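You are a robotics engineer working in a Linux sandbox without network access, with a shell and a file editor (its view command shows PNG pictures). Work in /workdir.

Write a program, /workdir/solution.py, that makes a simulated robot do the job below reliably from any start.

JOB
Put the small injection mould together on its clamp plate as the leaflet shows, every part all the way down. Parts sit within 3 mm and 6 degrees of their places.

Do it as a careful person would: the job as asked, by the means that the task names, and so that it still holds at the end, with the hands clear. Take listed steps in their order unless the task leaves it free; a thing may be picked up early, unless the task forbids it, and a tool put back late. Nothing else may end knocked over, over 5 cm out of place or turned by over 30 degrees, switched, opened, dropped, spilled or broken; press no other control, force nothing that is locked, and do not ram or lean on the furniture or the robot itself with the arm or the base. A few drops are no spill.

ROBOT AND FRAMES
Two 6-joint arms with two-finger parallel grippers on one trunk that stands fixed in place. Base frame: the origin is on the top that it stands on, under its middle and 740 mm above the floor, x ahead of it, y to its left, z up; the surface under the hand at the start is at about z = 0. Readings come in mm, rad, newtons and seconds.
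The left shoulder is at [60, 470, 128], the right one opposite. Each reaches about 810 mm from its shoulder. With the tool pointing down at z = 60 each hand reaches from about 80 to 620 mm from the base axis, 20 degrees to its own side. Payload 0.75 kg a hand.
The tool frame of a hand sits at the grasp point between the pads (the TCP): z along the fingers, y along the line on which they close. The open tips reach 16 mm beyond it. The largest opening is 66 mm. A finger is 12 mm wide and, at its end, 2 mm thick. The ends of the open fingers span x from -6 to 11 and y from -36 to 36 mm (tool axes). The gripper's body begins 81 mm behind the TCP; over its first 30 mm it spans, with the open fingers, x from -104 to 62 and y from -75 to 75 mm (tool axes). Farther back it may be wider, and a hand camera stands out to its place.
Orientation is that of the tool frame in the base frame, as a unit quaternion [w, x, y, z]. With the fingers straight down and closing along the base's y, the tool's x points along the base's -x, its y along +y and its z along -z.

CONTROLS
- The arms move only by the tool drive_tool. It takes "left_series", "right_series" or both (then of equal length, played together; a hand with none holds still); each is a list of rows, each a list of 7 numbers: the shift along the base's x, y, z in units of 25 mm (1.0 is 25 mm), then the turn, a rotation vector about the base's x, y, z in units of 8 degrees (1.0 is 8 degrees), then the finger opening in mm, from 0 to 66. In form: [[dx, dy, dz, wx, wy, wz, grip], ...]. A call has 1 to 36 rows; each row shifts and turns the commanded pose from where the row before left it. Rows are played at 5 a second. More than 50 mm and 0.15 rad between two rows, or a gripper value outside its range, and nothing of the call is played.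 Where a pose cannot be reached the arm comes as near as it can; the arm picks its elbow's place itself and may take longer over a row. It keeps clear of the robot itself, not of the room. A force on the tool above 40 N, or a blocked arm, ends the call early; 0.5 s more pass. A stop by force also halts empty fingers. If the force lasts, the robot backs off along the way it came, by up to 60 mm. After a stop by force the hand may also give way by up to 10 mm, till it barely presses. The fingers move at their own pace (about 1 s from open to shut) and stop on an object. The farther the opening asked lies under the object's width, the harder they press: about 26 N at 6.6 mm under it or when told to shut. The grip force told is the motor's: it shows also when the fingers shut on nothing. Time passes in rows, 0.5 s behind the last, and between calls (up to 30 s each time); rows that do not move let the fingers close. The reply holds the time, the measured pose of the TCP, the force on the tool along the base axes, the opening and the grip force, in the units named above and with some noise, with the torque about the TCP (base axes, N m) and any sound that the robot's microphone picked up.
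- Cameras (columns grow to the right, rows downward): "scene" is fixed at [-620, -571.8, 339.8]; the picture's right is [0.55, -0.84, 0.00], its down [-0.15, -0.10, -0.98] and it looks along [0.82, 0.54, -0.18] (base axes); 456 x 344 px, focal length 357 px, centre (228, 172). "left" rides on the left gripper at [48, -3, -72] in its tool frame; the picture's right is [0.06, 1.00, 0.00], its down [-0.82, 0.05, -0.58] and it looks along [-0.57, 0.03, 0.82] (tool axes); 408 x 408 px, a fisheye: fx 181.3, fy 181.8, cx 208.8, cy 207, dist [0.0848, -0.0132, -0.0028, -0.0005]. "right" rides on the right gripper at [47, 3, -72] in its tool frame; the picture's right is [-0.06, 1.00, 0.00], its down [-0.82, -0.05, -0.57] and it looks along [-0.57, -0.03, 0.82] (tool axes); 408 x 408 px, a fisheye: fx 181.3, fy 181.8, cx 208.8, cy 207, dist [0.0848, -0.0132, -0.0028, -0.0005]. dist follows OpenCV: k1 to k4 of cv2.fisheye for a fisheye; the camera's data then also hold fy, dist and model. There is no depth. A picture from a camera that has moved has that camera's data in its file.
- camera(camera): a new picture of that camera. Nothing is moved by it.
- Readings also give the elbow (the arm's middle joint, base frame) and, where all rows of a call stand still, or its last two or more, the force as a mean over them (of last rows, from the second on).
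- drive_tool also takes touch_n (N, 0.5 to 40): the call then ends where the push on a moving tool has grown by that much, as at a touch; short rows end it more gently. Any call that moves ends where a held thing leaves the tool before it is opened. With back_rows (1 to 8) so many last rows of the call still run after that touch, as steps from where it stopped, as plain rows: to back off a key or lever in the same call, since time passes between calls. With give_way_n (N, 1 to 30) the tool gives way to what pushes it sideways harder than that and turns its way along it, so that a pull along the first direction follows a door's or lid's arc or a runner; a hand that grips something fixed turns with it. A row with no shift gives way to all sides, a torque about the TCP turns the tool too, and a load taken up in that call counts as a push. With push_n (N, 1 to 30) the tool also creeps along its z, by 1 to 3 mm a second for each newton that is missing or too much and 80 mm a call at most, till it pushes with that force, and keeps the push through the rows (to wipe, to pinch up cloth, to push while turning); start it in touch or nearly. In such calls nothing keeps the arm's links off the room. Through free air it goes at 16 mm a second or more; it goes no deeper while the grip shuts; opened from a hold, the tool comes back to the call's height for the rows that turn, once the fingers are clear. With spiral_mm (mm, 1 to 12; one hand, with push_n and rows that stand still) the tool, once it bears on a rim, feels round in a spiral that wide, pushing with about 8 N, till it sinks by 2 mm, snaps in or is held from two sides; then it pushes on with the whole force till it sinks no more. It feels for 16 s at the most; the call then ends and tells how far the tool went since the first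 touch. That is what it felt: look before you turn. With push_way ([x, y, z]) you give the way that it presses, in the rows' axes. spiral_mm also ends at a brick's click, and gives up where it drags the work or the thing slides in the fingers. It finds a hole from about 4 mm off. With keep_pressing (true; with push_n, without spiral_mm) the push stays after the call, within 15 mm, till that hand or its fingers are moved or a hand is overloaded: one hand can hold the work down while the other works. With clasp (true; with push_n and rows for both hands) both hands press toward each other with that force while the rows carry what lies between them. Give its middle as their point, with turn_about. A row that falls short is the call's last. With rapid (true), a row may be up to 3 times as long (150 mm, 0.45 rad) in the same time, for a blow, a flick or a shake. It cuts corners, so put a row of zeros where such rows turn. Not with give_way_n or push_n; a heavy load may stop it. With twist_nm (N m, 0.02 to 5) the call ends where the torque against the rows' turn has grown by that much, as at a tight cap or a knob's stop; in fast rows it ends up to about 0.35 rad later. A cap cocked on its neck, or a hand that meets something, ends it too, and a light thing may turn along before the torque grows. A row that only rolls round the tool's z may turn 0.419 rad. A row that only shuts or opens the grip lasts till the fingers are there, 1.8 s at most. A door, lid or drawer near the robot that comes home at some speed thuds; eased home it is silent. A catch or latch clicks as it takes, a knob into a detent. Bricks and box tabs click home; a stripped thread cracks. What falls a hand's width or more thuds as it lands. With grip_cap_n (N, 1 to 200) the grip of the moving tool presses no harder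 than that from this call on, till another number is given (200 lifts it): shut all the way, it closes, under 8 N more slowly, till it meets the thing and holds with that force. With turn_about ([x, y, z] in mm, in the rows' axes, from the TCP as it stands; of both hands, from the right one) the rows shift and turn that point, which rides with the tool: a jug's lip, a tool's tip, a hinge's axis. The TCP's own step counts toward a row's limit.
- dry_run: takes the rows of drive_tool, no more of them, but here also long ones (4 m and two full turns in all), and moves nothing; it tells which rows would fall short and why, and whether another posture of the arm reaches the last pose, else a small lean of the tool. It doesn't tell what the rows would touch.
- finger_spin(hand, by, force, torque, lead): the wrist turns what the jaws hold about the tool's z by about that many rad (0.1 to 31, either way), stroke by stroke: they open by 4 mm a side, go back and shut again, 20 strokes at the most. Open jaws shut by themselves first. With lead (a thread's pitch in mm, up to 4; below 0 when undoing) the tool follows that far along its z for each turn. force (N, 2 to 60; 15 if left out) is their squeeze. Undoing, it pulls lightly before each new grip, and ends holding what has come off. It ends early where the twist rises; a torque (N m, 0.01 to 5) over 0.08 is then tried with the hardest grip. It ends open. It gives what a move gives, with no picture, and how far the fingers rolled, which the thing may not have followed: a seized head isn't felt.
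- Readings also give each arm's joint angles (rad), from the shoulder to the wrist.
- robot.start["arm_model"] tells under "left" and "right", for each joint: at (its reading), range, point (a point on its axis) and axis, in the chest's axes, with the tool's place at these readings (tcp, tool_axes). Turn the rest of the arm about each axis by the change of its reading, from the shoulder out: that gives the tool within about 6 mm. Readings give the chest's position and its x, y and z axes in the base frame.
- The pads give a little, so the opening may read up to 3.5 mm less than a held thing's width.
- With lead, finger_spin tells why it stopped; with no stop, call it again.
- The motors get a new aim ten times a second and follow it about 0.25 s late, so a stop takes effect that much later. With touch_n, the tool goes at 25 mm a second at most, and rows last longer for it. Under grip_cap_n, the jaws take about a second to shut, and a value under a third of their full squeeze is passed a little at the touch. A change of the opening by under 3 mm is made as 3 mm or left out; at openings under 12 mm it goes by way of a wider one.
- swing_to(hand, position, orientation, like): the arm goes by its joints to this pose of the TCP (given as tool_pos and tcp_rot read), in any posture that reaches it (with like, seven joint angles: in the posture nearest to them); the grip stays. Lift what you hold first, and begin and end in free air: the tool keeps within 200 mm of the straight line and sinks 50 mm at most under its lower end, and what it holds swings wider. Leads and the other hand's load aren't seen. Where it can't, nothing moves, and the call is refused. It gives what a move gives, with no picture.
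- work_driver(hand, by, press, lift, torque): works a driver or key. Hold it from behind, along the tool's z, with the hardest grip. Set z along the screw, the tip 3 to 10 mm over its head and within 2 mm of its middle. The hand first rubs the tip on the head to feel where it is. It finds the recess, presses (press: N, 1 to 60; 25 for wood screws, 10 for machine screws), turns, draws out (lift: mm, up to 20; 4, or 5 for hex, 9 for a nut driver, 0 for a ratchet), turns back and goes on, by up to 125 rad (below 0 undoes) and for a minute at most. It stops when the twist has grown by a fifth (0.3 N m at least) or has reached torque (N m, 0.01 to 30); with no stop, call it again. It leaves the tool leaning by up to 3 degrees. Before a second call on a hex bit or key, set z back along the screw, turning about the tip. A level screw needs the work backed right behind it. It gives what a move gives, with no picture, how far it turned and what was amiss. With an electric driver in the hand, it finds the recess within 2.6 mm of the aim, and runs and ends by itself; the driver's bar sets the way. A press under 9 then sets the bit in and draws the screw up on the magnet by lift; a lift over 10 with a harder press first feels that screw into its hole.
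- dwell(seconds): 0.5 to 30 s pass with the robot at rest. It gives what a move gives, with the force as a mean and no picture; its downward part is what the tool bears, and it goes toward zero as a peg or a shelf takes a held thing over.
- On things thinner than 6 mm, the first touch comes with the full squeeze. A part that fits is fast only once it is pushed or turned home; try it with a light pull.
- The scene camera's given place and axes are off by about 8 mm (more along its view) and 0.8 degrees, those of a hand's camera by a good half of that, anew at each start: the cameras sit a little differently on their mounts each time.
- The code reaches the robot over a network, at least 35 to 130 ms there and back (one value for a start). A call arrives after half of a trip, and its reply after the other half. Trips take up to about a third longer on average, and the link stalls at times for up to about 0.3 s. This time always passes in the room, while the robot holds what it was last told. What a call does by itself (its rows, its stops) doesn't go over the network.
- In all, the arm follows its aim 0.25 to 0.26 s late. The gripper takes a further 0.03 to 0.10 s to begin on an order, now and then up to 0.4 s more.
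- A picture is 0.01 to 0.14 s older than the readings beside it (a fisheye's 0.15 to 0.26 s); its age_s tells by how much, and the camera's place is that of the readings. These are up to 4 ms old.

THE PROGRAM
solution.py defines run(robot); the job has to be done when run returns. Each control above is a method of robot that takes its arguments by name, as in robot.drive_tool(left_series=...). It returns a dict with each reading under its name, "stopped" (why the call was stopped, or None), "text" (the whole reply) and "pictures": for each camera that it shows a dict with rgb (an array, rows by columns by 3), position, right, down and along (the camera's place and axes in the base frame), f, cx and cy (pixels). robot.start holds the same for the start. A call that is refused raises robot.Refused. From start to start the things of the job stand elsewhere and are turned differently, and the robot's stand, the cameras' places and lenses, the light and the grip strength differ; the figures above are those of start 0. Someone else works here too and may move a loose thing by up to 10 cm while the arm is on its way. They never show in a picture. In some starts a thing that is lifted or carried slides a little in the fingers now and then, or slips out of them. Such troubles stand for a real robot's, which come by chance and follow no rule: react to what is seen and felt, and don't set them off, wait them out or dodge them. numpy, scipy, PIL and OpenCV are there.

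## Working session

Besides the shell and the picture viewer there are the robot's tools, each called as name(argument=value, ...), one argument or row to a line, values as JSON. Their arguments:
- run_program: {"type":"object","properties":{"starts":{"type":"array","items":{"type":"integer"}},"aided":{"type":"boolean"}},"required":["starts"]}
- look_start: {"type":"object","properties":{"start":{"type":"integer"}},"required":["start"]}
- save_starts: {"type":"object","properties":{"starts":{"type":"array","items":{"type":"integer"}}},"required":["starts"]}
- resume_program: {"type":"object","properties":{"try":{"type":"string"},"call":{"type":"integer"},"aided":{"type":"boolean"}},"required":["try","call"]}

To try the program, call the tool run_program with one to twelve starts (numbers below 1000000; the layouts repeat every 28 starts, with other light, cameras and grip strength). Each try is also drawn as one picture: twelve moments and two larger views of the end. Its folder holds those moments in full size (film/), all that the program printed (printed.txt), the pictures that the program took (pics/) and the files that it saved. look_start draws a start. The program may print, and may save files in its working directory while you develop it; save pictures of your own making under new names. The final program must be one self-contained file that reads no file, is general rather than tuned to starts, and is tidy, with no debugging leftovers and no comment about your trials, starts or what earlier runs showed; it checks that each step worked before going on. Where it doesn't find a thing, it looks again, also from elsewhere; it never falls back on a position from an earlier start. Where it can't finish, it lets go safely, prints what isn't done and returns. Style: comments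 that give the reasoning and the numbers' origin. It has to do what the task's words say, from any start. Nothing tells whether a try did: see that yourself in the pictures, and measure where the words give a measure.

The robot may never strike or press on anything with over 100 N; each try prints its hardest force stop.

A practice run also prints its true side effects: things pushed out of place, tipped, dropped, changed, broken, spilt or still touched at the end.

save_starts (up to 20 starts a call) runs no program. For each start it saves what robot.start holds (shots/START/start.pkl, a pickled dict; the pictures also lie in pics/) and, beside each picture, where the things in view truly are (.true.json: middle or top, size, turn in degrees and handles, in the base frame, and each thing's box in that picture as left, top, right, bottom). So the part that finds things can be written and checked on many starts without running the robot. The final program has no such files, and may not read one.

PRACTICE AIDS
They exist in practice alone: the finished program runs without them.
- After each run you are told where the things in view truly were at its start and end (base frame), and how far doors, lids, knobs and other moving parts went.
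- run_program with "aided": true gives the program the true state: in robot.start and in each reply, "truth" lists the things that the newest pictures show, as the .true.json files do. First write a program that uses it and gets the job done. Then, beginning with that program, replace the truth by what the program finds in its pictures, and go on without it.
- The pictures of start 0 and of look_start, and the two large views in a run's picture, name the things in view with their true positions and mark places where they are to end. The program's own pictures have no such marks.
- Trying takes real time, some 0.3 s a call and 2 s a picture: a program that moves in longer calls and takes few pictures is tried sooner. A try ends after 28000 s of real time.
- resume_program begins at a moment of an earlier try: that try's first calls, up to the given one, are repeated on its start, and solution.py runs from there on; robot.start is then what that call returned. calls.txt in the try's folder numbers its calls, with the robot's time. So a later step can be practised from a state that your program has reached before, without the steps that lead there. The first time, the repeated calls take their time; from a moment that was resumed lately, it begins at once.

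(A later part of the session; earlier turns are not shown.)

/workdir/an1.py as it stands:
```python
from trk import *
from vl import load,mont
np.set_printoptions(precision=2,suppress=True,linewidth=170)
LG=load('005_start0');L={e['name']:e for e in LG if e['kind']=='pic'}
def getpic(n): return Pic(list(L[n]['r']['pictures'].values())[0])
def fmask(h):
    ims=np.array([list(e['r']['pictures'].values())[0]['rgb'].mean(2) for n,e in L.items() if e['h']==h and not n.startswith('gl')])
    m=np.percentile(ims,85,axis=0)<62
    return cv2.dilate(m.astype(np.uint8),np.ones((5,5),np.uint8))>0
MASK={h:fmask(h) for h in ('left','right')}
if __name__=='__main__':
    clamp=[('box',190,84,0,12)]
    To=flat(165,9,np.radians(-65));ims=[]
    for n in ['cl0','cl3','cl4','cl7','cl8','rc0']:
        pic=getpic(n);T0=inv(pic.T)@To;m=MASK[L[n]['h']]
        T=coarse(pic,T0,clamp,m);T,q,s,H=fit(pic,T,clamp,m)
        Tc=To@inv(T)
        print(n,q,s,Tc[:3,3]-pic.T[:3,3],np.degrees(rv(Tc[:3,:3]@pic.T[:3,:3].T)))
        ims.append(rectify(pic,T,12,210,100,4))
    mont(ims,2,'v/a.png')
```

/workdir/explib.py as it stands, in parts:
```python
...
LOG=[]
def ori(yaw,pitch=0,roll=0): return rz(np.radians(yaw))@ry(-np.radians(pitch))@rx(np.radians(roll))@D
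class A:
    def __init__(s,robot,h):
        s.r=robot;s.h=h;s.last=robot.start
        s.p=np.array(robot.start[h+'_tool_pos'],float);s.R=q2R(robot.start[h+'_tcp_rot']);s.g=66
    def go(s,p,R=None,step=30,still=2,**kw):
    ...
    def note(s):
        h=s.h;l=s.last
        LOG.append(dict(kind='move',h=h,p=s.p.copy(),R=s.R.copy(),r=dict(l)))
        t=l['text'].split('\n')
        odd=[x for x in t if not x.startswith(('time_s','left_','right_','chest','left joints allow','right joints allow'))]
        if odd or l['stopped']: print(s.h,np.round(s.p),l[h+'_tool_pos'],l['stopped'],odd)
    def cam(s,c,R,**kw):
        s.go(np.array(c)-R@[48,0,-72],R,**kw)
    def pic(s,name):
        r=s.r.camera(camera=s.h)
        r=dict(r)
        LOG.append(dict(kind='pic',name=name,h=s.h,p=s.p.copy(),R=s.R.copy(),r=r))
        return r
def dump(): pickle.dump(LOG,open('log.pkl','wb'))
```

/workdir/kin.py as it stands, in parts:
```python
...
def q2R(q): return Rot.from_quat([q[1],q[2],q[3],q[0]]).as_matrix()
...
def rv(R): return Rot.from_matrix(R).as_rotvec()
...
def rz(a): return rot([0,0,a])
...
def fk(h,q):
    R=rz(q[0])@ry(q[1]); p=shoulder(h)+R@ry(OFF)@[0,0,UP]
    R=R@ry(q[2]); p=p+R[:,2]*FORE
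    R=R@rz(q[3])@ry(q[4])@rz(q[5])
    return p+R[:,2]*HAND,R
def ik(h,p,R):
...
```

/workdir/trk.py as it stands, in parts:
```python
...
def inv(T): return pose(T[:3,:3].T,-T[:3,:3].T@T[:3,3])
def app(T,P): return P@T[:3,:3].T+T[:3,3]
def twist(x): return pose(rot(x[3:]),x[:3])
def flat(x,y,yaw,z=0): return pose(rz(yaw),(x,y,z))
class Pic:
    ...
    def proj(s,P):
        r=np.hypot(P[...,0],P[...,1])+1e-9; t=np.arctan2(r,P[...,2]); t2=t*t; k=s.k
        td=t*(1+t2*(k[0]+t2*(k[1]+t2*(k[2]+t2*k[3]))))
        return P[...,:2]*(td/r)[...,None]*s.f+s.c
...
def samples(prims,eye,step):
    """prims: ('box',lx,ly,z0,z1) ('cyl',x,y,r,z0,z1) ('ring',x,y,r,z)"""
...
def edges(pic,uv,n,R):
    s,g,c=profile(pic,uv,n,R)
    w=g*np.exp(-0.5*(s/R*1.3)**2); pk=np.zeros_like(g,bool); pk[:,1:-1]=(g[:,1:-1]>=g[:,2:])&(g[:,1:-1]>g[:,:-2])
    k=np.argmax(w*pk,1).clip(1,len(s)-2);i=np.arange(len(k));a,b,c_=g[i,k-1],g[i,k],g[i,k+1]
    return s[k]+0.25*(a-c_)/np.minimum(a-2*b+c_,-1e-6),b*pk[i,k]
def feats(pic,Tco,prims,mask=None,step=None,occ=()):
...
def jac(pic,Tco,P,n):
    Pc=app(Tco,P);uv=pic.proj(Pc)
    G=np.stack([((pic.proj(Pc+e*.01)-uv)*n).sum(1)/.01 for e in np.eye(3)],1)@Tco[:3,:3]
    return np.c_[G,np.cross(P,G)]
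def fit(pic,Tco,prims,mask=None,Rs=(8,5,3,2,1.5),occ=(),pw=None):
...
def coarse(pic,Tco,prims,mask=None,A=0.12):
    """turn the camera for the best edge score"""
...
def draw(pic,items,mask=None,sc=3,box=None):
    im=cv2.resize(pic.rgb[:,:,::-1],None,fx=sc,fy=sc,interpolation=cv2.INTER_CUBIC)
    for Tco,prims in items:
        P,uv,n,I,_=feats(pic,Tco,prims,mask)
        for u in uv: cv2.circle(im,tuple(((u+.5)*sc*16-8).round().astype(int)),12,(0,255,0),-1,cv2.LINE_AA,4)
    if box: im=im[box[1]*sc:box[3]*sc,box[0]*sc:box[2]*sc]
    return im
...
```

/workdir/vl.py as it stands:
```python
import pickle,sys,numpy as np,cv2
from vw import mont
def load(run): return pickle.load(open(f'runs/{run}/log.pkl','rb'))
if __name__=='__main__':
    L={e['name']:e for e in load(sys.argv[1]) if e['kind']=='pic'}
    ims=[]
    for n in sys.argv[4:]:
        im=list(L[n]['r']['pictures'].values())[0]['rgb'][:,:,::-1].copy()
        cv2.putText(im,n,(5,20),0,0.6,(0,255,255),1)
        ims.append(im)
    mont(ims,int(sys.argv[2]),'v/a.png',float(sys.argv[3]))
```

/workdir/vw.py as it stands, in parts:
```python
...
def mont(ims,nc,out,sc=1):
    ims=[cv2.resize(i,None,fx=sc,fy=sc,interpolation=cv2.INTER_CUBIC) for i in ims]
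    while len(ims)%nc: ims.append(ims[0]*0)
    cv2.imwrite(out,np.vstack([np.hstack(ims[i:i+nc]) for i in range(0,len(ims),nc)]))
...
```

View /workdir/v/a.png

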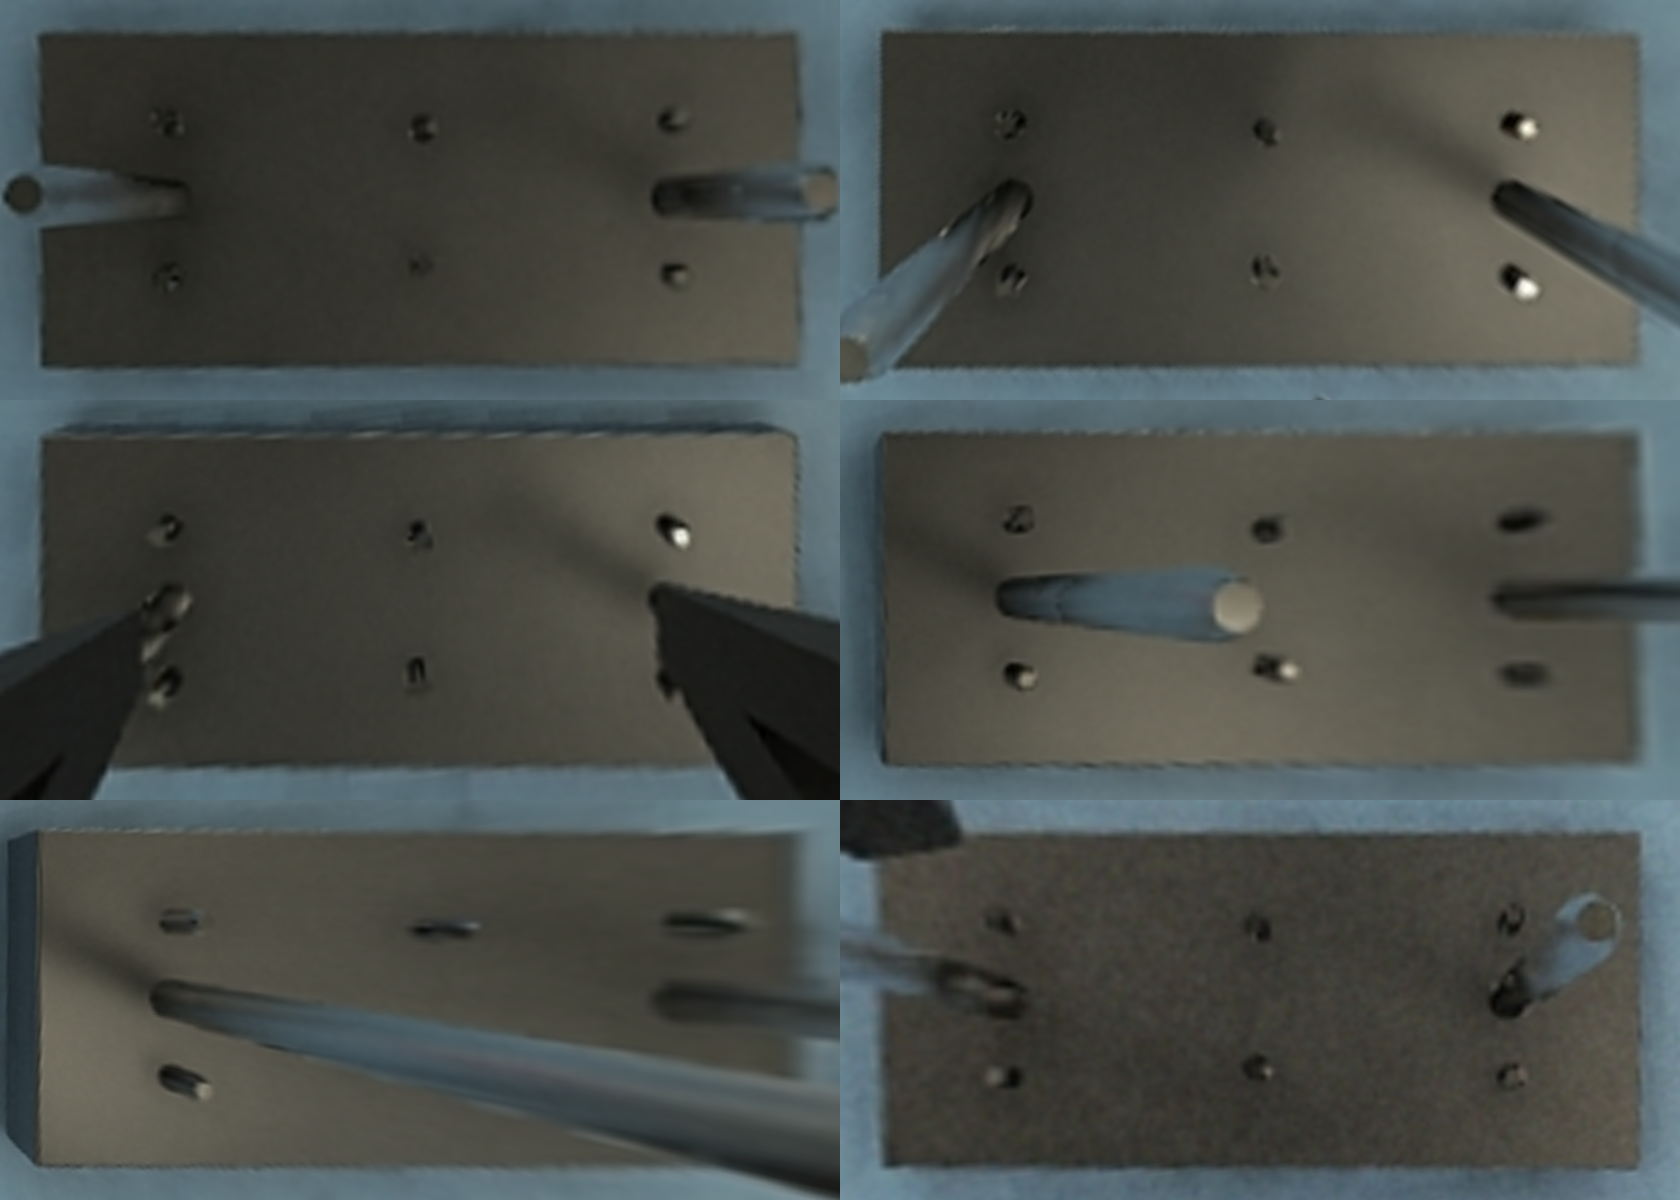

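```bash
cd /workdir; cat > an2.py <<'E'
from an1 import *
def bundle(views,model,par,free,Rs=(3,2,1.5,1.5)):
    # views: list of [pic,T,mask]
    par=dict(par)
    for R in Rs:
        nv=len(views);N=6*nv+len(free);blocks=[]
        for vi,(pic,T,m) in enumerate(views):
            pr=model(**par);step=max(.7,np.linalg.norm(T[:3,3])/90)
            P,uv,n,I,ok=feats(pic,T,pr,m,step);d,g=edges(pic,uv,n,R)
            J=np.zeros((len(P),N));J[:,6*vi:6*vi+6]=jac(pic,T,P,n)
            for k,f in enumerate(free):
                q=dict(par);q[f]+=1e-5
                P2=samples(model(**q),inv(T)[:3,3],step)[0][ok]
                J[:,6*nv+k]=((pic.proj(app(T,P2))-uv)*n).sum(1)/1e-5
            blocks.append((J,d,np.clip((g-4)/12,0,1)))
        J,d,w0=[np.concatenate(b) for b in zip(*blocks)];x=np.zeros(N)
        for sg in (R/2,R/3,R/4):
            w=w0/(1+((d-J@x)/sg)**2)**2
            H=J.T@(J*w[:,None])+np.diag(([1e-2]*3+[1e2]*3)*nv+[.05]*len(free));x=np.linalg.solve(H,J.T@(w*d))
        for vi,v in enumerate(views): v[1]=v[1]@twist(x[6*vi:6*vi+6])
        for k,f in enumerate(free): par[f]+=x[6*nv+k]
    sd=np.sqrt(np.diag(np.linalg.inv(H)))[6*nv:]*.3
    print({f:f'{par[f]:.2f}+-{s:.2f}' for f,s in zip(free,sd)})
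    return par
def clamp(t=12,w=84,px=62,r=5,h=107,ch=5,rt=3,dx=62,dy=19,ey=17,dr=3,dh=20):
    p=[('box',190,w,0,t)]
    for s in (-1,1):
        p+=[('cyl',s*px,0,r,t,h-ch),('ring',s*px,0,rt,h)]
        for x,y in ((dx,dy),(-dx,dy),(0,ey)): p+=[('cyl',x,s*y,dr,t,dh-1),('ring',x,s*y,dr-1,dh)]
    return p
if __name__=='__main__':
    To=flat(165,9,np.radians(-65));views=[];names=[n for n in L if n[:2] in('cl','bl','rc')]
    for n in names:
        pic=getpic(n);T0=inv(pic.T)@To;m=MASK[L[n]['h']]
        T=coarse(pic,T0,clamp()[:2]+clamp()[9:10],m);T,q,s,H=fit(pic,T,clamp(),m)
        views.append([pic,T,m])
    par=dict(t=12,w=84,px=62,r=5,h=107,ch=5,rt=3,dx=62,dy=19,ey=17,dr=3,dh=20)
    par=bundle(views,clamp,par,['t','w','px','r','h','rt','dx','dy','ey','dr','dh'])
    for n,(pic,T,m) in zip(names,views):
        Tc=To@inv(T);h=L[n]['h']
        print(n,Tc[:3,3]-pic.T[:3,3],np.degrees(rv(Tc[:3,:3]@pic.T[:3,:3].T)),np.array(L[n]['r'][h+'_tool_pos'])-L[n]['p'],L[n]['r'][h+'_joint angles'])
    V=dict(zip(names,views))
    mont([draw(V[n][0],[(V[n][1],clamp(**par))],V[n][2],4,(100,40,320,300)) for n in ('cl8','cl9')],2,'v/a.png')
E
python3 an2.py
```

```text
{'t': '15.27+-0.11', 'w': '83.47+-0.03', 'px': '62.01+-0.04', 'r': '5.02+-0.01', 'h': '109.62+-0.12', 'rt': '2.84+-0.03', 'dx': '62.33+-0.03', 'dy': '19.10+-0.02', 'ey': '17.14+-0.02', 'dr': '2.79+-0.01', 'dh': '24.36+-0.11'}Traceback (most recent call last):
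  File "/workdir/an2.py", line 41, in <module>
    print(n,Tc[:3,3]-pic.T[:3,3],np.degrees(rv(Tc[:3,:3]@pic.T[:3,:3].T)),np.array(L[n]['r'][h+'_tool_pos'])-L[n]['p'],L[n]['r'][h+'_joint angles'])
                                                                                   ~~~~~~~~~^^^^^^^^^^^^^^^
KeyError: 'left_tool_pos'
```

View /workdir/v/a.png

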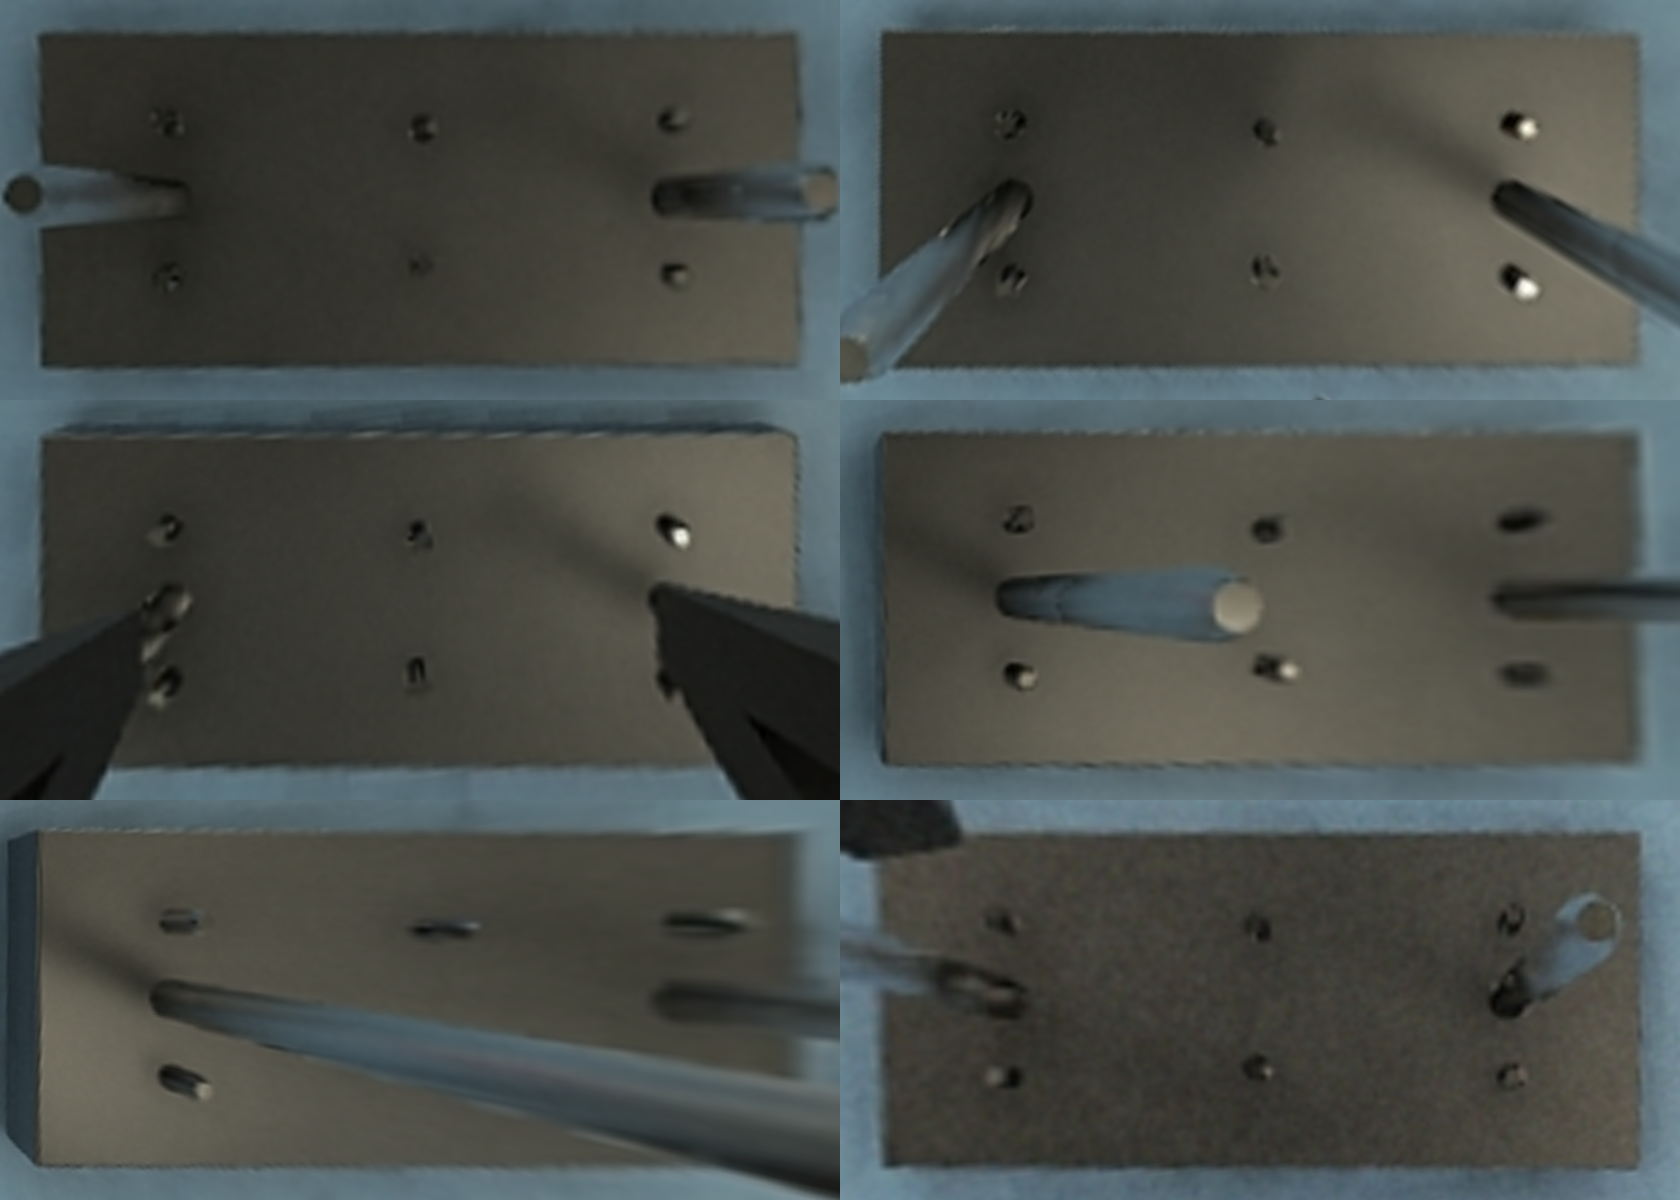

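```bash
cd /workdir; rm v/a.png; python3 - <<'E'
import re
s=open('an1.py').read()
s=s.replace("def getpic(n)","""for i,e in enumerate(LG):
    if e['kind']=='move': last=e['r']
    else: e['m']=last
def getpic(n)""")
open('an1.py','w').write(s)
s=open('an2.py').read().replace("L[n]['r'][h+","L[n]['m'][h+")
open('an2.py','w').write(s)
E
python3 an2.py
```

```text
{'t': '15.27+-0.11', 'w': '83.47+-0.03', 'px': '62.01+-0.04', 'r': '5.02+-0.01', 'h': '109.62+-0.12', 'rt': '2.84+-0.03', 'dx': '62.33+-0.03', 'dy': '19.10+-0.02', 'ey': '17.14+-0.02', 'dr': '2.79+-0.01', 'dh': '24.36+-0.11'}
cl0 [-0.9   1.45  2.7 ] [ 1.71 -2.68  2.1 ] [-0.49  1.7  -3.8 ] [1.328, 0.611, 0.0, 0.81, 0.0, 1.719, 0.188]
cl1 [ 0.05 -0.8   2.22] [ 2.21 -2.57  1.74] [ 0.31  0.3  -7.9 ] [1.328, 0.614, 0.0, 1.004, 0.0, 1.532, 0.188]
cl2 [ 0.73 -1.03  2.47] [ 2.2  -2.67  1.28] [  1.11   2.3  -14.8 ] [1.363, 0.34, 0.0, 1.478, -0.002, 1.356, 0.225]
cl3 [1.17 0.33 3.43] [ 1.63 -2.51  1.34] [-1.96  2.27 -2.7 ] [1.302, 0.492, 0.0, 1.194, 0.007, 1.456, -0.442]
cl4 [1.06 1.09 3.28] [ 0.63 -2.11  1.29] [ -1.1   -0.01 -16.5 ] [1.293, 0.443, 0.0, 1.321, 0.012, 1.426, -1.414]
cl5 [1.36 1.55 3.29] [ 0.71 -2.05  1.34] [ -2.1    0.09 -17.  ] [1.229, 0.442, 0.0, 1.326, 0.012, 1.422, -1.48]
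cl6 [ 1.31 -1.79  0.59] [ 2.62 -1.95  1.64] [-0.81  3.22 -1.9 ] [1.386, 0.539, 0.0, 1.112, -0.009, 1.501, 1.035]
cl7 [ 0.48 -1.24  1.6 ] [ 1.97 -2.2   1.56] [ -1.57  -0.79 -11.28] [1.396, 0.094, 0.0, 1.782, -0.075, 1.038, 0.29]
cl8 [-0.51  1.45  0.46] [ 1.17 -1.43  1.07] [-0.17  1.06 -7.35] [1.398, -0.063, 0.0, 2.253, -0.269, 0.382, 0.394]
cl9 [ 0.4  -0.65  0.81] [ 0.43 -0.56  2.09] [ 0.54 -3.32  0.21] [1.395, -0.094, 0.0, 2.438, -1.285, 0.082, 1.374]
cl10 [ 1.43 -0.56  0.93] [ 0.36 -1.5   1.26] [ -2.79   3.57 -74.43] [1.395, -0.096, 0.0, 2.44, -1.274, 0.08, 1.358]
bl0 [-0.65 -0.09  1.43] [ 1.92 -1.93  1.46] [ -2.89   4.1  -74.3 ] [1.333, 0.372, 0.0, 1.623, -0.024, 0.806, 0.164]
bl1 [-0.83  0.22  1.43] [ 1.87 -1.95  1.37] [ -5.79   6.7  -79.4 ] [1.339, 0.372, 0.0, 1.641, -0.03, 0.796, 0.173]
bl2 [-0.94 -0.07  1.79] [ 1.93 -1.95  1.4 ] [ -2.49   7.5  -70.1 ] [1.33, 0.351, 0.0, 1.644, -0.023, 0.794, 0.161]
bl3 [-0.4   0.2   1.68] [ 1.79 -1.91  1.31] [ -3.49   5.8  -84.9 ] [1.333, 0.391, 0.0, 1.627, -0.028, 0.805, 0.166]
bl4 [-0.99  0.61  1.59] [ 1.79 -1.98  1.47] [ -3.29   3.7  -70.8 ] [1.333, 0.365, 0.0, 1.625, -0.028, 0.805, 0.166]
bl5 [-0.83  0.13  1.44] [ 1.82 -1.97  1.34] [ -4.09   7.3  -80.4 ] [1.333, 0.374, 0.0, 1.642, -0.028, 0.792, 0.166]
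bl6 [-0.62  0.53  1.3 ] [ 1.75 -2.    1.31] [ -4.79   5.2  -85.7 ] [1.339, 0.394, 0.0, 1.623, -0.031, 0.808, 0.173]
bl7 [-1.04  0.32  1.38] [ 1.84 -2.06  1.41] [ -3.59   7.1  -69.6 ] [1.335, 0.349, 0.0, 1.648, -0.031, 0.789, 0.171]
bl8 [-1.04  0.19  1.46] [ 1.96 -2.    1.42] [ -2.29   3.8  -76.7 ] [1.33, 0.377, 0.0, 1.627, -0.017, 0.798, 0.159]
bl9 [-0.45 -0.15  1.53] [ 1.98 -1.95  1.33] [ -5.89   8.3  -83.8 ] [1.337, 0.377, 0.0, 1.649, -0.026, 0.789, 0.166]
bl10 [-0.74  0.45  1.5 ] [ 1.82 -1.92  1.39] [ -3.99   5.4  -78.6 ] [1.337, 0.377, 0.0, 1.632, -0.033, 0.801, 0.171]
bl11 [-0.68  0.17  1.44] [ 1.91 -2.01  1.39] [ -2.89   5.9  -78.9 ] [1.332, 0.377, 0.0, 1.634, -0.024, 0.798, 0.166]
rc0 [0.79 2.27 7.75] [-0.18  0.44  1.14] [-38.2 -39.8   0.7] [1.422, 0.45, 0.0, 1.166, 0.021, 1.531, -0.737]
rc1 [-0.32  3.19  7.46] [-0.52  0.46  1.16] [-36.81 -32.3   -8.9 ] [1.393, 0.286, 0.0, 1.522, 0.016, 1.363, -1.201]
rc2 [-0.18  2.05  7.73] [-0.26  0.08  1.36] [-37.02 -33.43  -4.65] [1.185, -0.063, 0.0, 2.157, 0.504, 0.707, -1.566]
```

View /workdir/v/a.png

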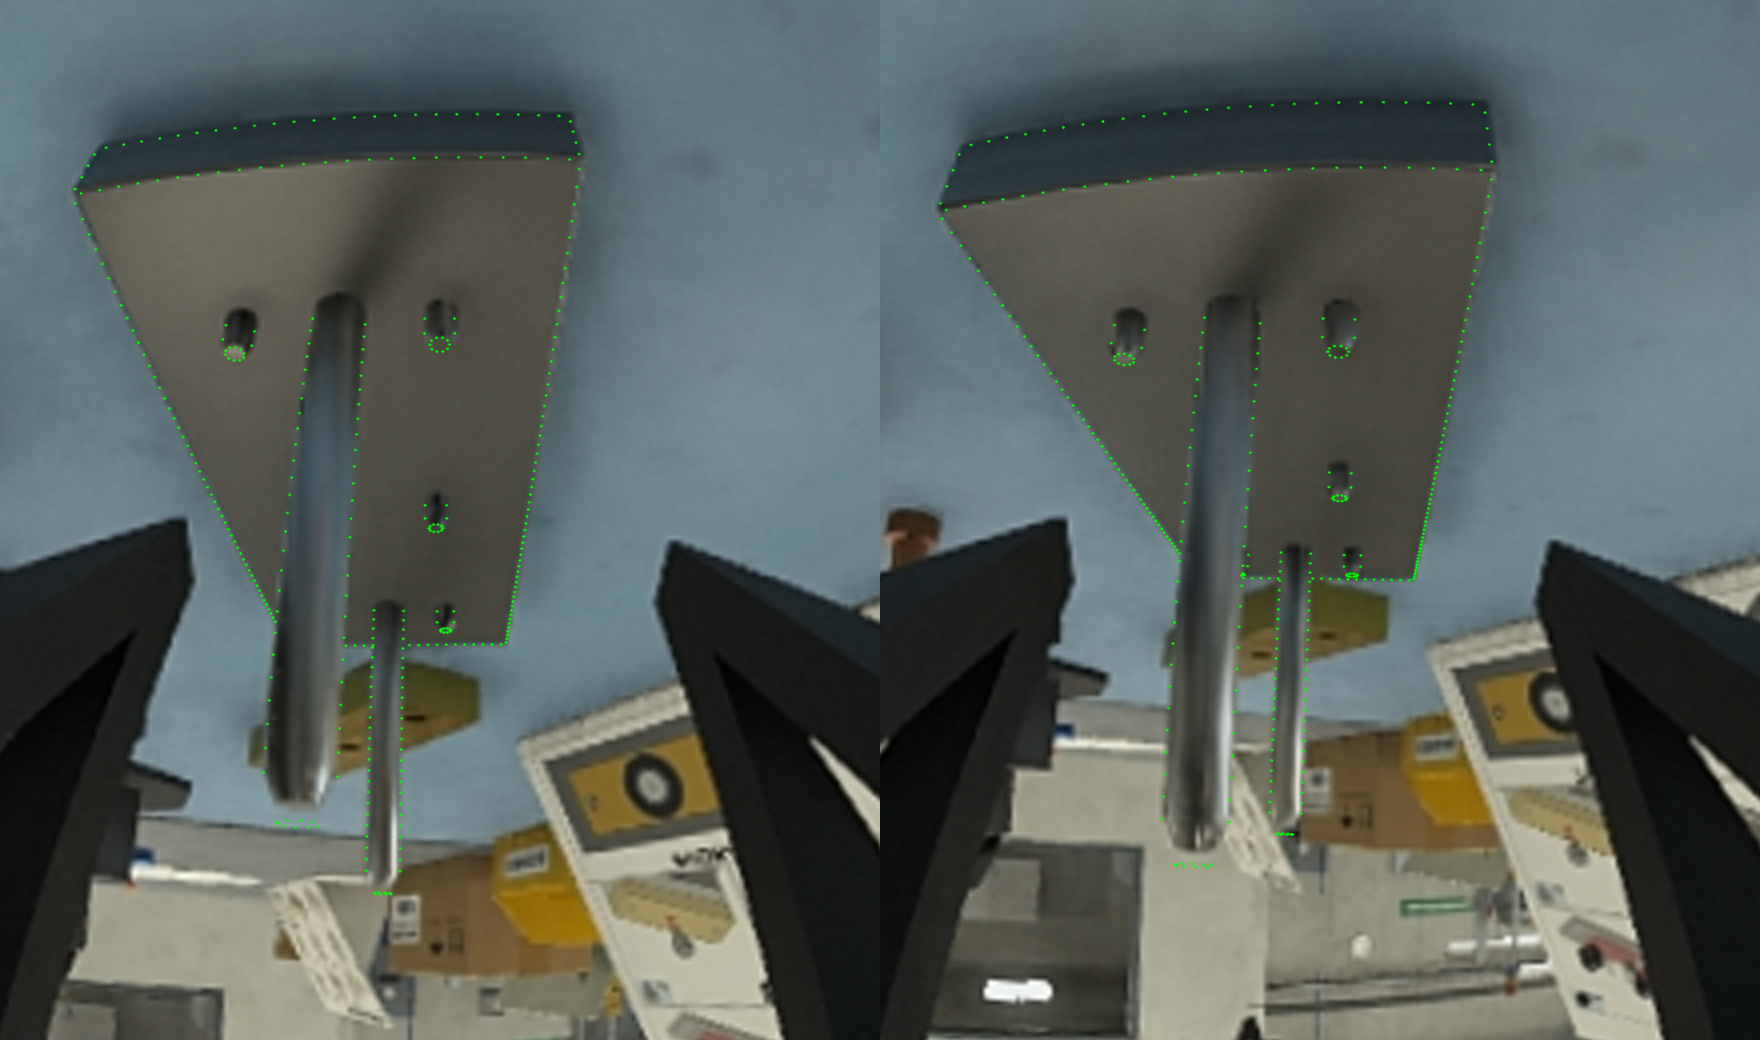

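```bash
cd /workdir; cat > an3.py <<'E'
from an1 import *
np.set_printoptions(precision=1,suppress=True,linewidth=170)
i0=[i for i,e in enumerate(LG) if e.get('name')=='bl11'][0]
off=None
for e in LG[:22]:
    if e['kind']=='move' and e['h']=='left':
        r=e['r'];q=ik('left',r['left_tool_pos'],q2R(r['left_tcp_rot']));qc=ik('left',e['p'],e['R'])
        print(1000*(q-qc),r['left_mean force'])
p0=LG[i0]['p'];m0=np.array(LG[i0]['m']['left_tool_pos'])
for e in LG[i0+1:i0+73:2]:
    r=e['r'];q=ik('left',r['left_tool_pos'],q2R(r['left_tcp_rot']));qc=ik('left',e['p']+[-3.8,5.5,-73],e['R'])
    print(e['p']-p0,r['left_tool_pos']-m0,1000*(q-qc),r['left_force'],r['time_s'])
E
python3 an3.py
```

```text
[  7.8 -13.4   4.3  -2.6  -0.6   6.9] [-0.58, 0.79, 1.39]
[ -0.1 -17.   42.5  -0.1 -28.4   5.9] [-2.34, 10.32, -4.16]
[  0.1   6.7  14.7   1.6 -14.4   4.4] [1.45, -5.06, 2.14]
[ 2.4 25.5 12.2  2.6 -6.5  3.4] [1.9, -7.92, 0.55]
[ -0.1 -10.   25.6  -6.3 -16.3  -2.5] [-2.83, 8.44, -2.45]
[  3.4  42.9 -12.  -13.4  16.    6.4] [2.44, -9.04, 0.65]
[  1.9  42.4  -9.4 -14.2  15.1   5. ] [2.97, -9.02, 0.61]
[-4.3 -5.6 15.8  9.9 -1.1 -2.4] [-1.43, 9.35, -2.39]
[-3.3 25.9  1.7 -1.7 -3.  -2.3] [0.67, -6.98, 0.6]
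[ 0.7 17.8 -0.  -5.4  2.5  4.5] [0.78, -6.05, -1.07]Traceback (most recent call last):
  File "/workdir/an3.py", line 8, in <module>
    print(1000*(q-qc),r['left_mean force'])
                      ~^^^^^^^^^^^^^^^^^^^
KeyError: 'left_mean force'
```

```bash
cd /workdir; sed -i "s/for e in LG\[:22\]:/for e in LG[:0]:/" an3.py; python3 an3.py
```

```text
[2. 0. 0.] [0.  0.  0.1] [  -8.3 -195.6  386.7   22.4 -524.6   25.4] [0.3, -2.2, -0.2] 61.5
[6. 0. 0.] [ 4.2  1.  -0.1] [  -6.7 -199.5  394.6   20.1 -530.2   28.3] [-0.5, 2.0, -1.3] 63.4
[10.  0.  0.] [8.2 1.9 0.2] [  -5.7 -204.1  401.7   18.3 -534.5   28.6] [-1.6, 5.0, -1.6] 65.3
[10.  0.  0.] [10.1  1.6  1. ] [  -0.9 -203.4  398.    13.6 -532.7   37.9] [0.0, 2.0, -0.9] 67.3
[6. 0. 0.] [6.1 0.5 1.2] [  -2.9 -199.7  390.8   18.7 -528.9   30.1] [0.5, -1.0, -0.1] 69.2
[2. 0. 0.] [ 2.  -0.2  0.7] [  -4.  -195.8  385.6   20.7 -526.3   29. ] [1.7, -5.8, 1.1] 71.1
[-2.  0.  0.] [-1.7 -1.2  0.7] [  -5.1 -192.   379.1   24.7 -523.4   25.6] [2.6, -5.1, 1.0] 73.1
[-6.  0.  0.] [-6.  -1.  -0.6] [  -8.2 -188.8  377.7   34.  -521.9   15.9] [1.8, -5.3, 0.1] 75.0
[-10.   0.   0.] [-10.4  -0.8  -2.4] [ -10.  -185.1  377.2   38.2 -521.8   13.2] [1.6, -6.4, -0.2] 77.0
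[-10.   0.   0.] [-12.3  -0.2  -3.6] [ -14.  -185.   380.8   40.1 -522.6    8. ] [1.1, -4.2, 0.2] 79.0
[-6.  0.  0.] [-8.8  0.8 -3.4] [ -13.9 -188.6  386.1   37.9 -523.2   12.3] [-0.4, -0.6, -1.6] 80.9
[-2.  0.  0.] [-4.3  1.9 -3.5] [ -11.2 -192.2  392.6   33.6 -526.7   15.8] [-0.6, -1.2, -1.8] 82.8
[0. 2. 0.] [-1.8  2.3 -3.1] [ -10.2 -186.9  382.    31.  -521.6   18.4] [0.6, -1.5, -1.9] 84.7
[0. 6. 0.] [-1.8  5.3 -6.2] [ -10.7 -175.7  373.2   31.  -520.9   16.5] [2.1, -8.4, -0.9] 86.7
[ 0. 10.  0.] [-1.8  9.  -5.7] [  -9.9 -172.6  364.5   27.6 -513.8   20.9] [2.4, -8.3, -1.6] 88.6
[ 0. 10.  0.] [-1.6 11.  -5.5] [  -9.  -179.1  374.5   29.2 -518.8   20.8] [0.2, -3.5, -1.8] 90.5
[0. 6. 0.] [-0.9  8.7 -2.9] [  -5.9 -193.   390.3   26.4 -528.1   25. ] [-0.2, 3.5, -2.2] 92.5
[0. 2. 0.] [-0.5  3.2  3.7] [  -5.3 -206.1  391.6   24.4 -529.    25.4] [-0.9, 5.1, -1.1] 94.6
[ 0. -2.  0.] [-0.6 -0.4  8.5] [  -6.1 -220.   399.9   27.1 -530.8   22.7] [-1.6, 7.1, -1.3] 96.5
[ 0. -6.  0.] [-0.6 -4.6  8.1] [  -6.5 -221.5  406.    28.  -535.3   22. ] [-1.0, 7.2, -0.6] 98.5
[  0. -10.   0.] [-0.5 -9.2  8.3] [  -6.9 -224.   412.    29.  -541.2   20.1] [-1.2, 6.6, -0.5] 100.4
[  0. -10.   0.] [ -0.5 -10.4   8.5] [  -7.5 -220.7  405.9   29.3 -538.4   19.4] [-1.2, 5.0, -0.4] 102.3
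[ 0. -6.  0.] [-1.3 -7.5  4.8] [  -9.6 -206.2  391.8   29.5 -530.4   18.6] [1.5, -4.3, 1.5] 104.3
[ 0. -2.  0.] [-1.7 -4.   0.2] [ -10.  -191.3  380.4   27.1 -523.9   21.1] [1.6, -6.0, 0.3] 106.2
[0. 0. 2.] [-1.1 -1.  -3.3] [  -8.9 -182.3  383.    28.9 -528.2   19.9] [1.7, -4.2, -1.9] 108.2
[0. 0. 6.] [-1.5  0.3 -2.2] [  -8.4 -182.3  391.2   26.4 -532.1   23.6] [0.0, -4.8, -3.6] 110.1
[ 0.  0. 10.] [-1.8  1.8 -1.4] [  -8.4 -180.6  396.8   26.6 -531.1   23.7] [0.0, 0.2, -4.1] 112.0
[ 0.  0. 10.] [-1.6  2.1  0.1] [  -8.5 -182.7  394.5   28.5 -525.3   22.7] [-1.1, -0.6, -3.3] 114.0
[0. 0. 6.] [-1.4  0.3  0.8] [  -9.6 -186.5  387.1   30.9 -524.    18.4] [0.5, -4.6, -0.8] 115.9
[0. 0. 2.] [-1.1 -1.2  0.9] [  -9.4 -189.8  380.6   30.5 -522.9   19.7] [1.7, -6.5, 0.6] 117.8
[ 0.  0. -2.] [-1.1 -1.9  0.4] [  -9.2 -194.1  377.8   28.7 -522.9   19.1] [1.4, -6.2, 0.0] 119.7
[ 0.  0. -6.] [-1.  -0.7 -2.3] [  -8.9 -198.2  381.4   30.8 -523.9   17.9] [0.5, -4.4, 0.2] 121.7
[  0.   0. -10.] [-1.2 -0.8 -3.6] [  -8.  -201.5  379.    26.2 -521.1   22.5] [-0.5, -2.9, 1.1] 123.6
[  0.   0. -10.] [-1.1 -0.7 -4.6] [  -8.3 -202.2  384.9   28.4 -530.6   20.7] [-0.4, 1.2, -0.2] 125.5
[ 0.  0. -6.] [-1.5  0.9 -5.4] [  -7.8 -197.3  390.7   26.3 -531.    23.1] [-0.4, 3.3, -1.7] 127.5
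[ 0.  0. -2.] [-1.8  1.5 -4.9] [  -9.6 -193.4  394.5   31.4 -532.9   17.3] [-1.0, 2.5, -3.1] 129.4
```

```bash
cd /workdir; rm v/a.png; python3 - <<'E'
from an1 import *
ims=[]
for n,b in [('r6',(140,80)),('r9',(140,40)),('r10',(140,60)),('r11',(140,60)),('sp0',(140,20)),('sp2',(170,20)),('r3',(130,20)),('r8',(140,40))]:
    im=getpic(n).rgb[:,:,::-1].copy()
    cv2.putText(im,n,(5,20),0,0.6,(0,255,255),1)
    ims.append(im[:260,40:368])
ims2=[getpic(n).rgb[:260,40:368,::-1].copy()*0+getpic(n).rgb[100:360,40:368,::-1] for n in ('g0','g1','g2','g3')]
mont(ims+ims2,4,'v/a.png',1.45)
E
```

```text
(no output)
```

View /workdir/v/a.png

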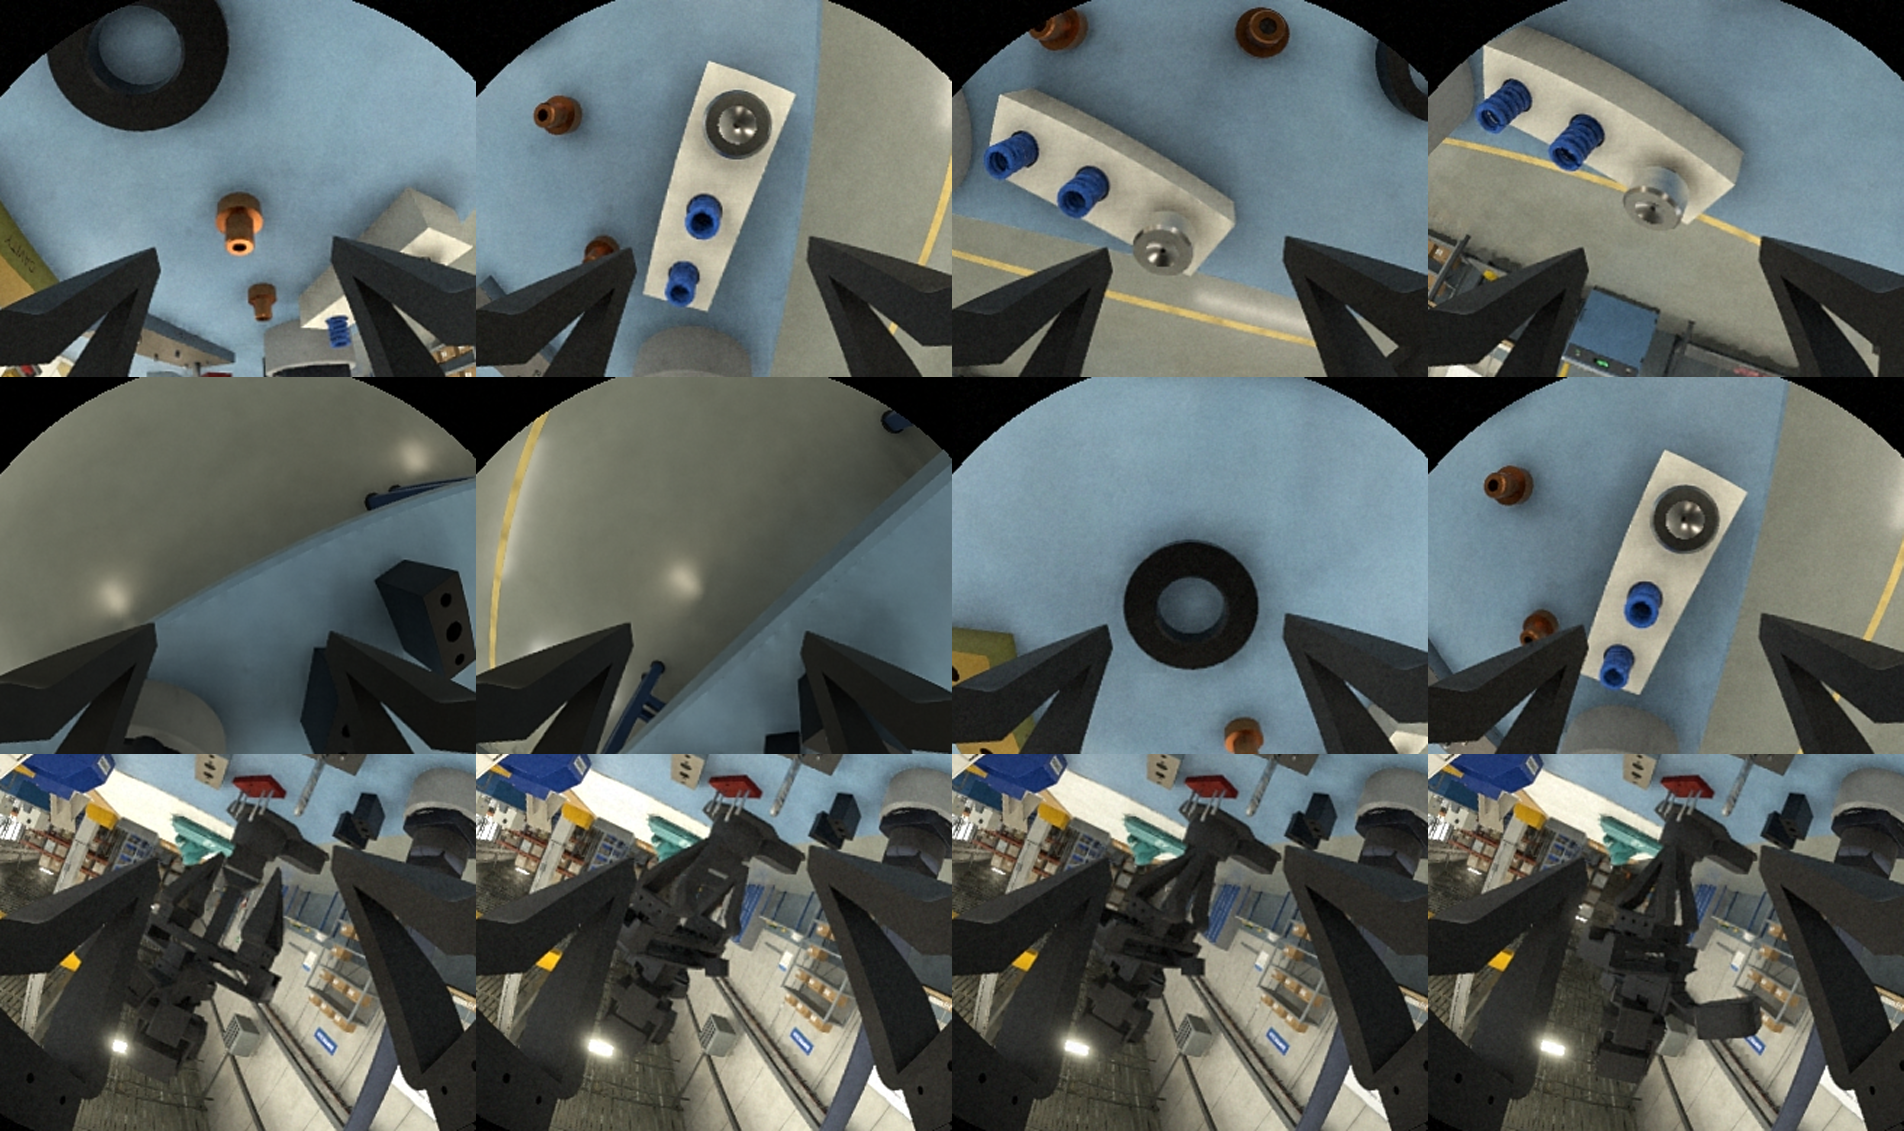

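```bash
cd /workdir; python3 - <<'E'
s=open('explib.py').read()
s=s.replace("""        if odd or l['stopped']: print(s.h,np.round(s.p),l[h+'_tool_pos'],l['stopped'],odd)""","""        odd=[x for x in odd if not x.startswith('stops so far')]
        if odd or l['stopped']:
            print(s.h,np.round(s.p),l[h+'_tool_pos'],l['stopped'],odd)
            s.p=np.array(l[h+'_tool_pos'],float);s.R=q2R(l[h+'_tcp_rot'])
    def swing(s,p,R):
        q=Rot.from_matrix(R).as_quat()
        s.last=s.r.swing_to(hand=s.h,position=[float(x) for x in p],orientation=[float(q[3]),*map(float,q[:3])])
        s.p=np.array(p,float);s.R=R;s.note()
    def qgo(s,q,**kw): s.go(*fk(s.h,q),**kw)""")
s=s.replace("name=name,h=s.h,","name=name,m=s.last,h=s.h,")
open('explib.py','w').write(s)
E
cat > e3.py <<'E'
def run(robot):
    try: main(robot)
    finally: dump()
def mark(n): LOG.append(dict(kind='mark',name=n))
def main(robot):
    L=A(robot,'left');Rr=A(robot,'right')
    Rr.swing([300,-400,300],ori(30))
    L.swing([200,30,190],ori(-75))
    q0=ik('left',L.p,L.R)
    mark('stair')
    sg=np.array([.3,1,-1,.6,1,.3])
    for k in list(range(1,8))+list(range(6,-8,-1))+list(range(-6,1)):
        L.qgo(q0+sg*k*.01,still=0)
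    mark('dwell')
    for k in range(3):
        L.last=robot.dwell(seconds=3);L.note()
    mark('single')
    for j in range(6):
        for k in (2,4,6,7,3,0,-3,-6,-7,0):
            q=q0.copy();q[j]+=k*.01*abs(sg[j]);L.qgo(q,still=0)
    mark('cal')
    for i,(c,y,p) in enumerate([([165,9,300],-65,0),([140,60,210],-65,0),([230,60,230],-155,0),([110,40,230],0,0),([130,120,220],-75,-15),([120,160,160],-70,20),([170,-20,215],-65,15),([230,120,330],-100,0),([100,240,250],-80,0),([230,280,190],-82,0),([40,230,170],-110,0)]):
        L.cam(c,ori(y,p));L.pic(f'lc{i}')
    for i,(c,y,p) in enumerate([([10,215,135],-110,0),([60,210,130],-160,0),([100,180,140],-175,15)]):
        L.cam(c,ori(y,p));L.pic(f'sp{i}')
    L.cam([100,180,200],ori(-150));L.cam([240,300,200],ori(-120))
    for i,(c,y,p) in enumerate([([243,302,130],-82,0),([243,345,110],-82,0),([280,310,120],-172,0),([330,315,100],-172,15)]):
        L.cam(c,ori(y,p));L.pic(f'co{i}')
    L.cam([280,310,220],ori(-120))
    for i,(c,y,p) in enumerate([([127,290,190],-79,0),([190,275,190],-169,0),([220,285,165],-169,15)]):
        L.cam(c,ori(y,p));L.pic(f'ej{i}')
    L.cam([280,310,250],ori(-120))
    L.go([300,350,200],ori(-30,-15))
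    for g in (66,40,20,0):
        L.g=g;L.go(L.p,still=5);L.pic(f'gl{g}')
    L.g=66
    Rr.go([225,-198,200],ori(80))
    for i,(c,y,p) in enumerate([([165,0,300],90,0),([190,-60,220],115,0),([130,-60,220],60,0),([230,-40,230],160,0),([200,-140,170],105,20),([150,-120,230],90,-15),([170,20,220],90,15),([120,-220,260],80,0),([80,-230,170],100,0),([230,-230,170],60,0)]):
        Rr.cam(c,ori(y,p));Rr.pic(f'rc{i}')
    Rr.go([300,-330,200],ori(30,-15))
    for g in (66,40,20,0):
        Rr.g=g;Rr.go(Rr.p,still=5);Rr.pic(f'gr{g}')
    Rr.g=66
    # the left gripper lying level, seen from above by the right camera
    Rr.go([260,-100,300],ori(90,10))
    L.go([300,250,250],ori(-60))
    L.go([265,60,165],ori(-65,45))
    Rr.go([262,-20,290],ori(90,10));Rr.pic('g0')
    R0=L.R
    L.go(L.p,R0@rz(np.pi/2));Rr.pic('g1')
    L.go(L.p,R0@rz(np.pi*.9));Rr.pic('g2')
E
cat kin.py explib.py e3.py > solution.py
```

```text
(no output)
```

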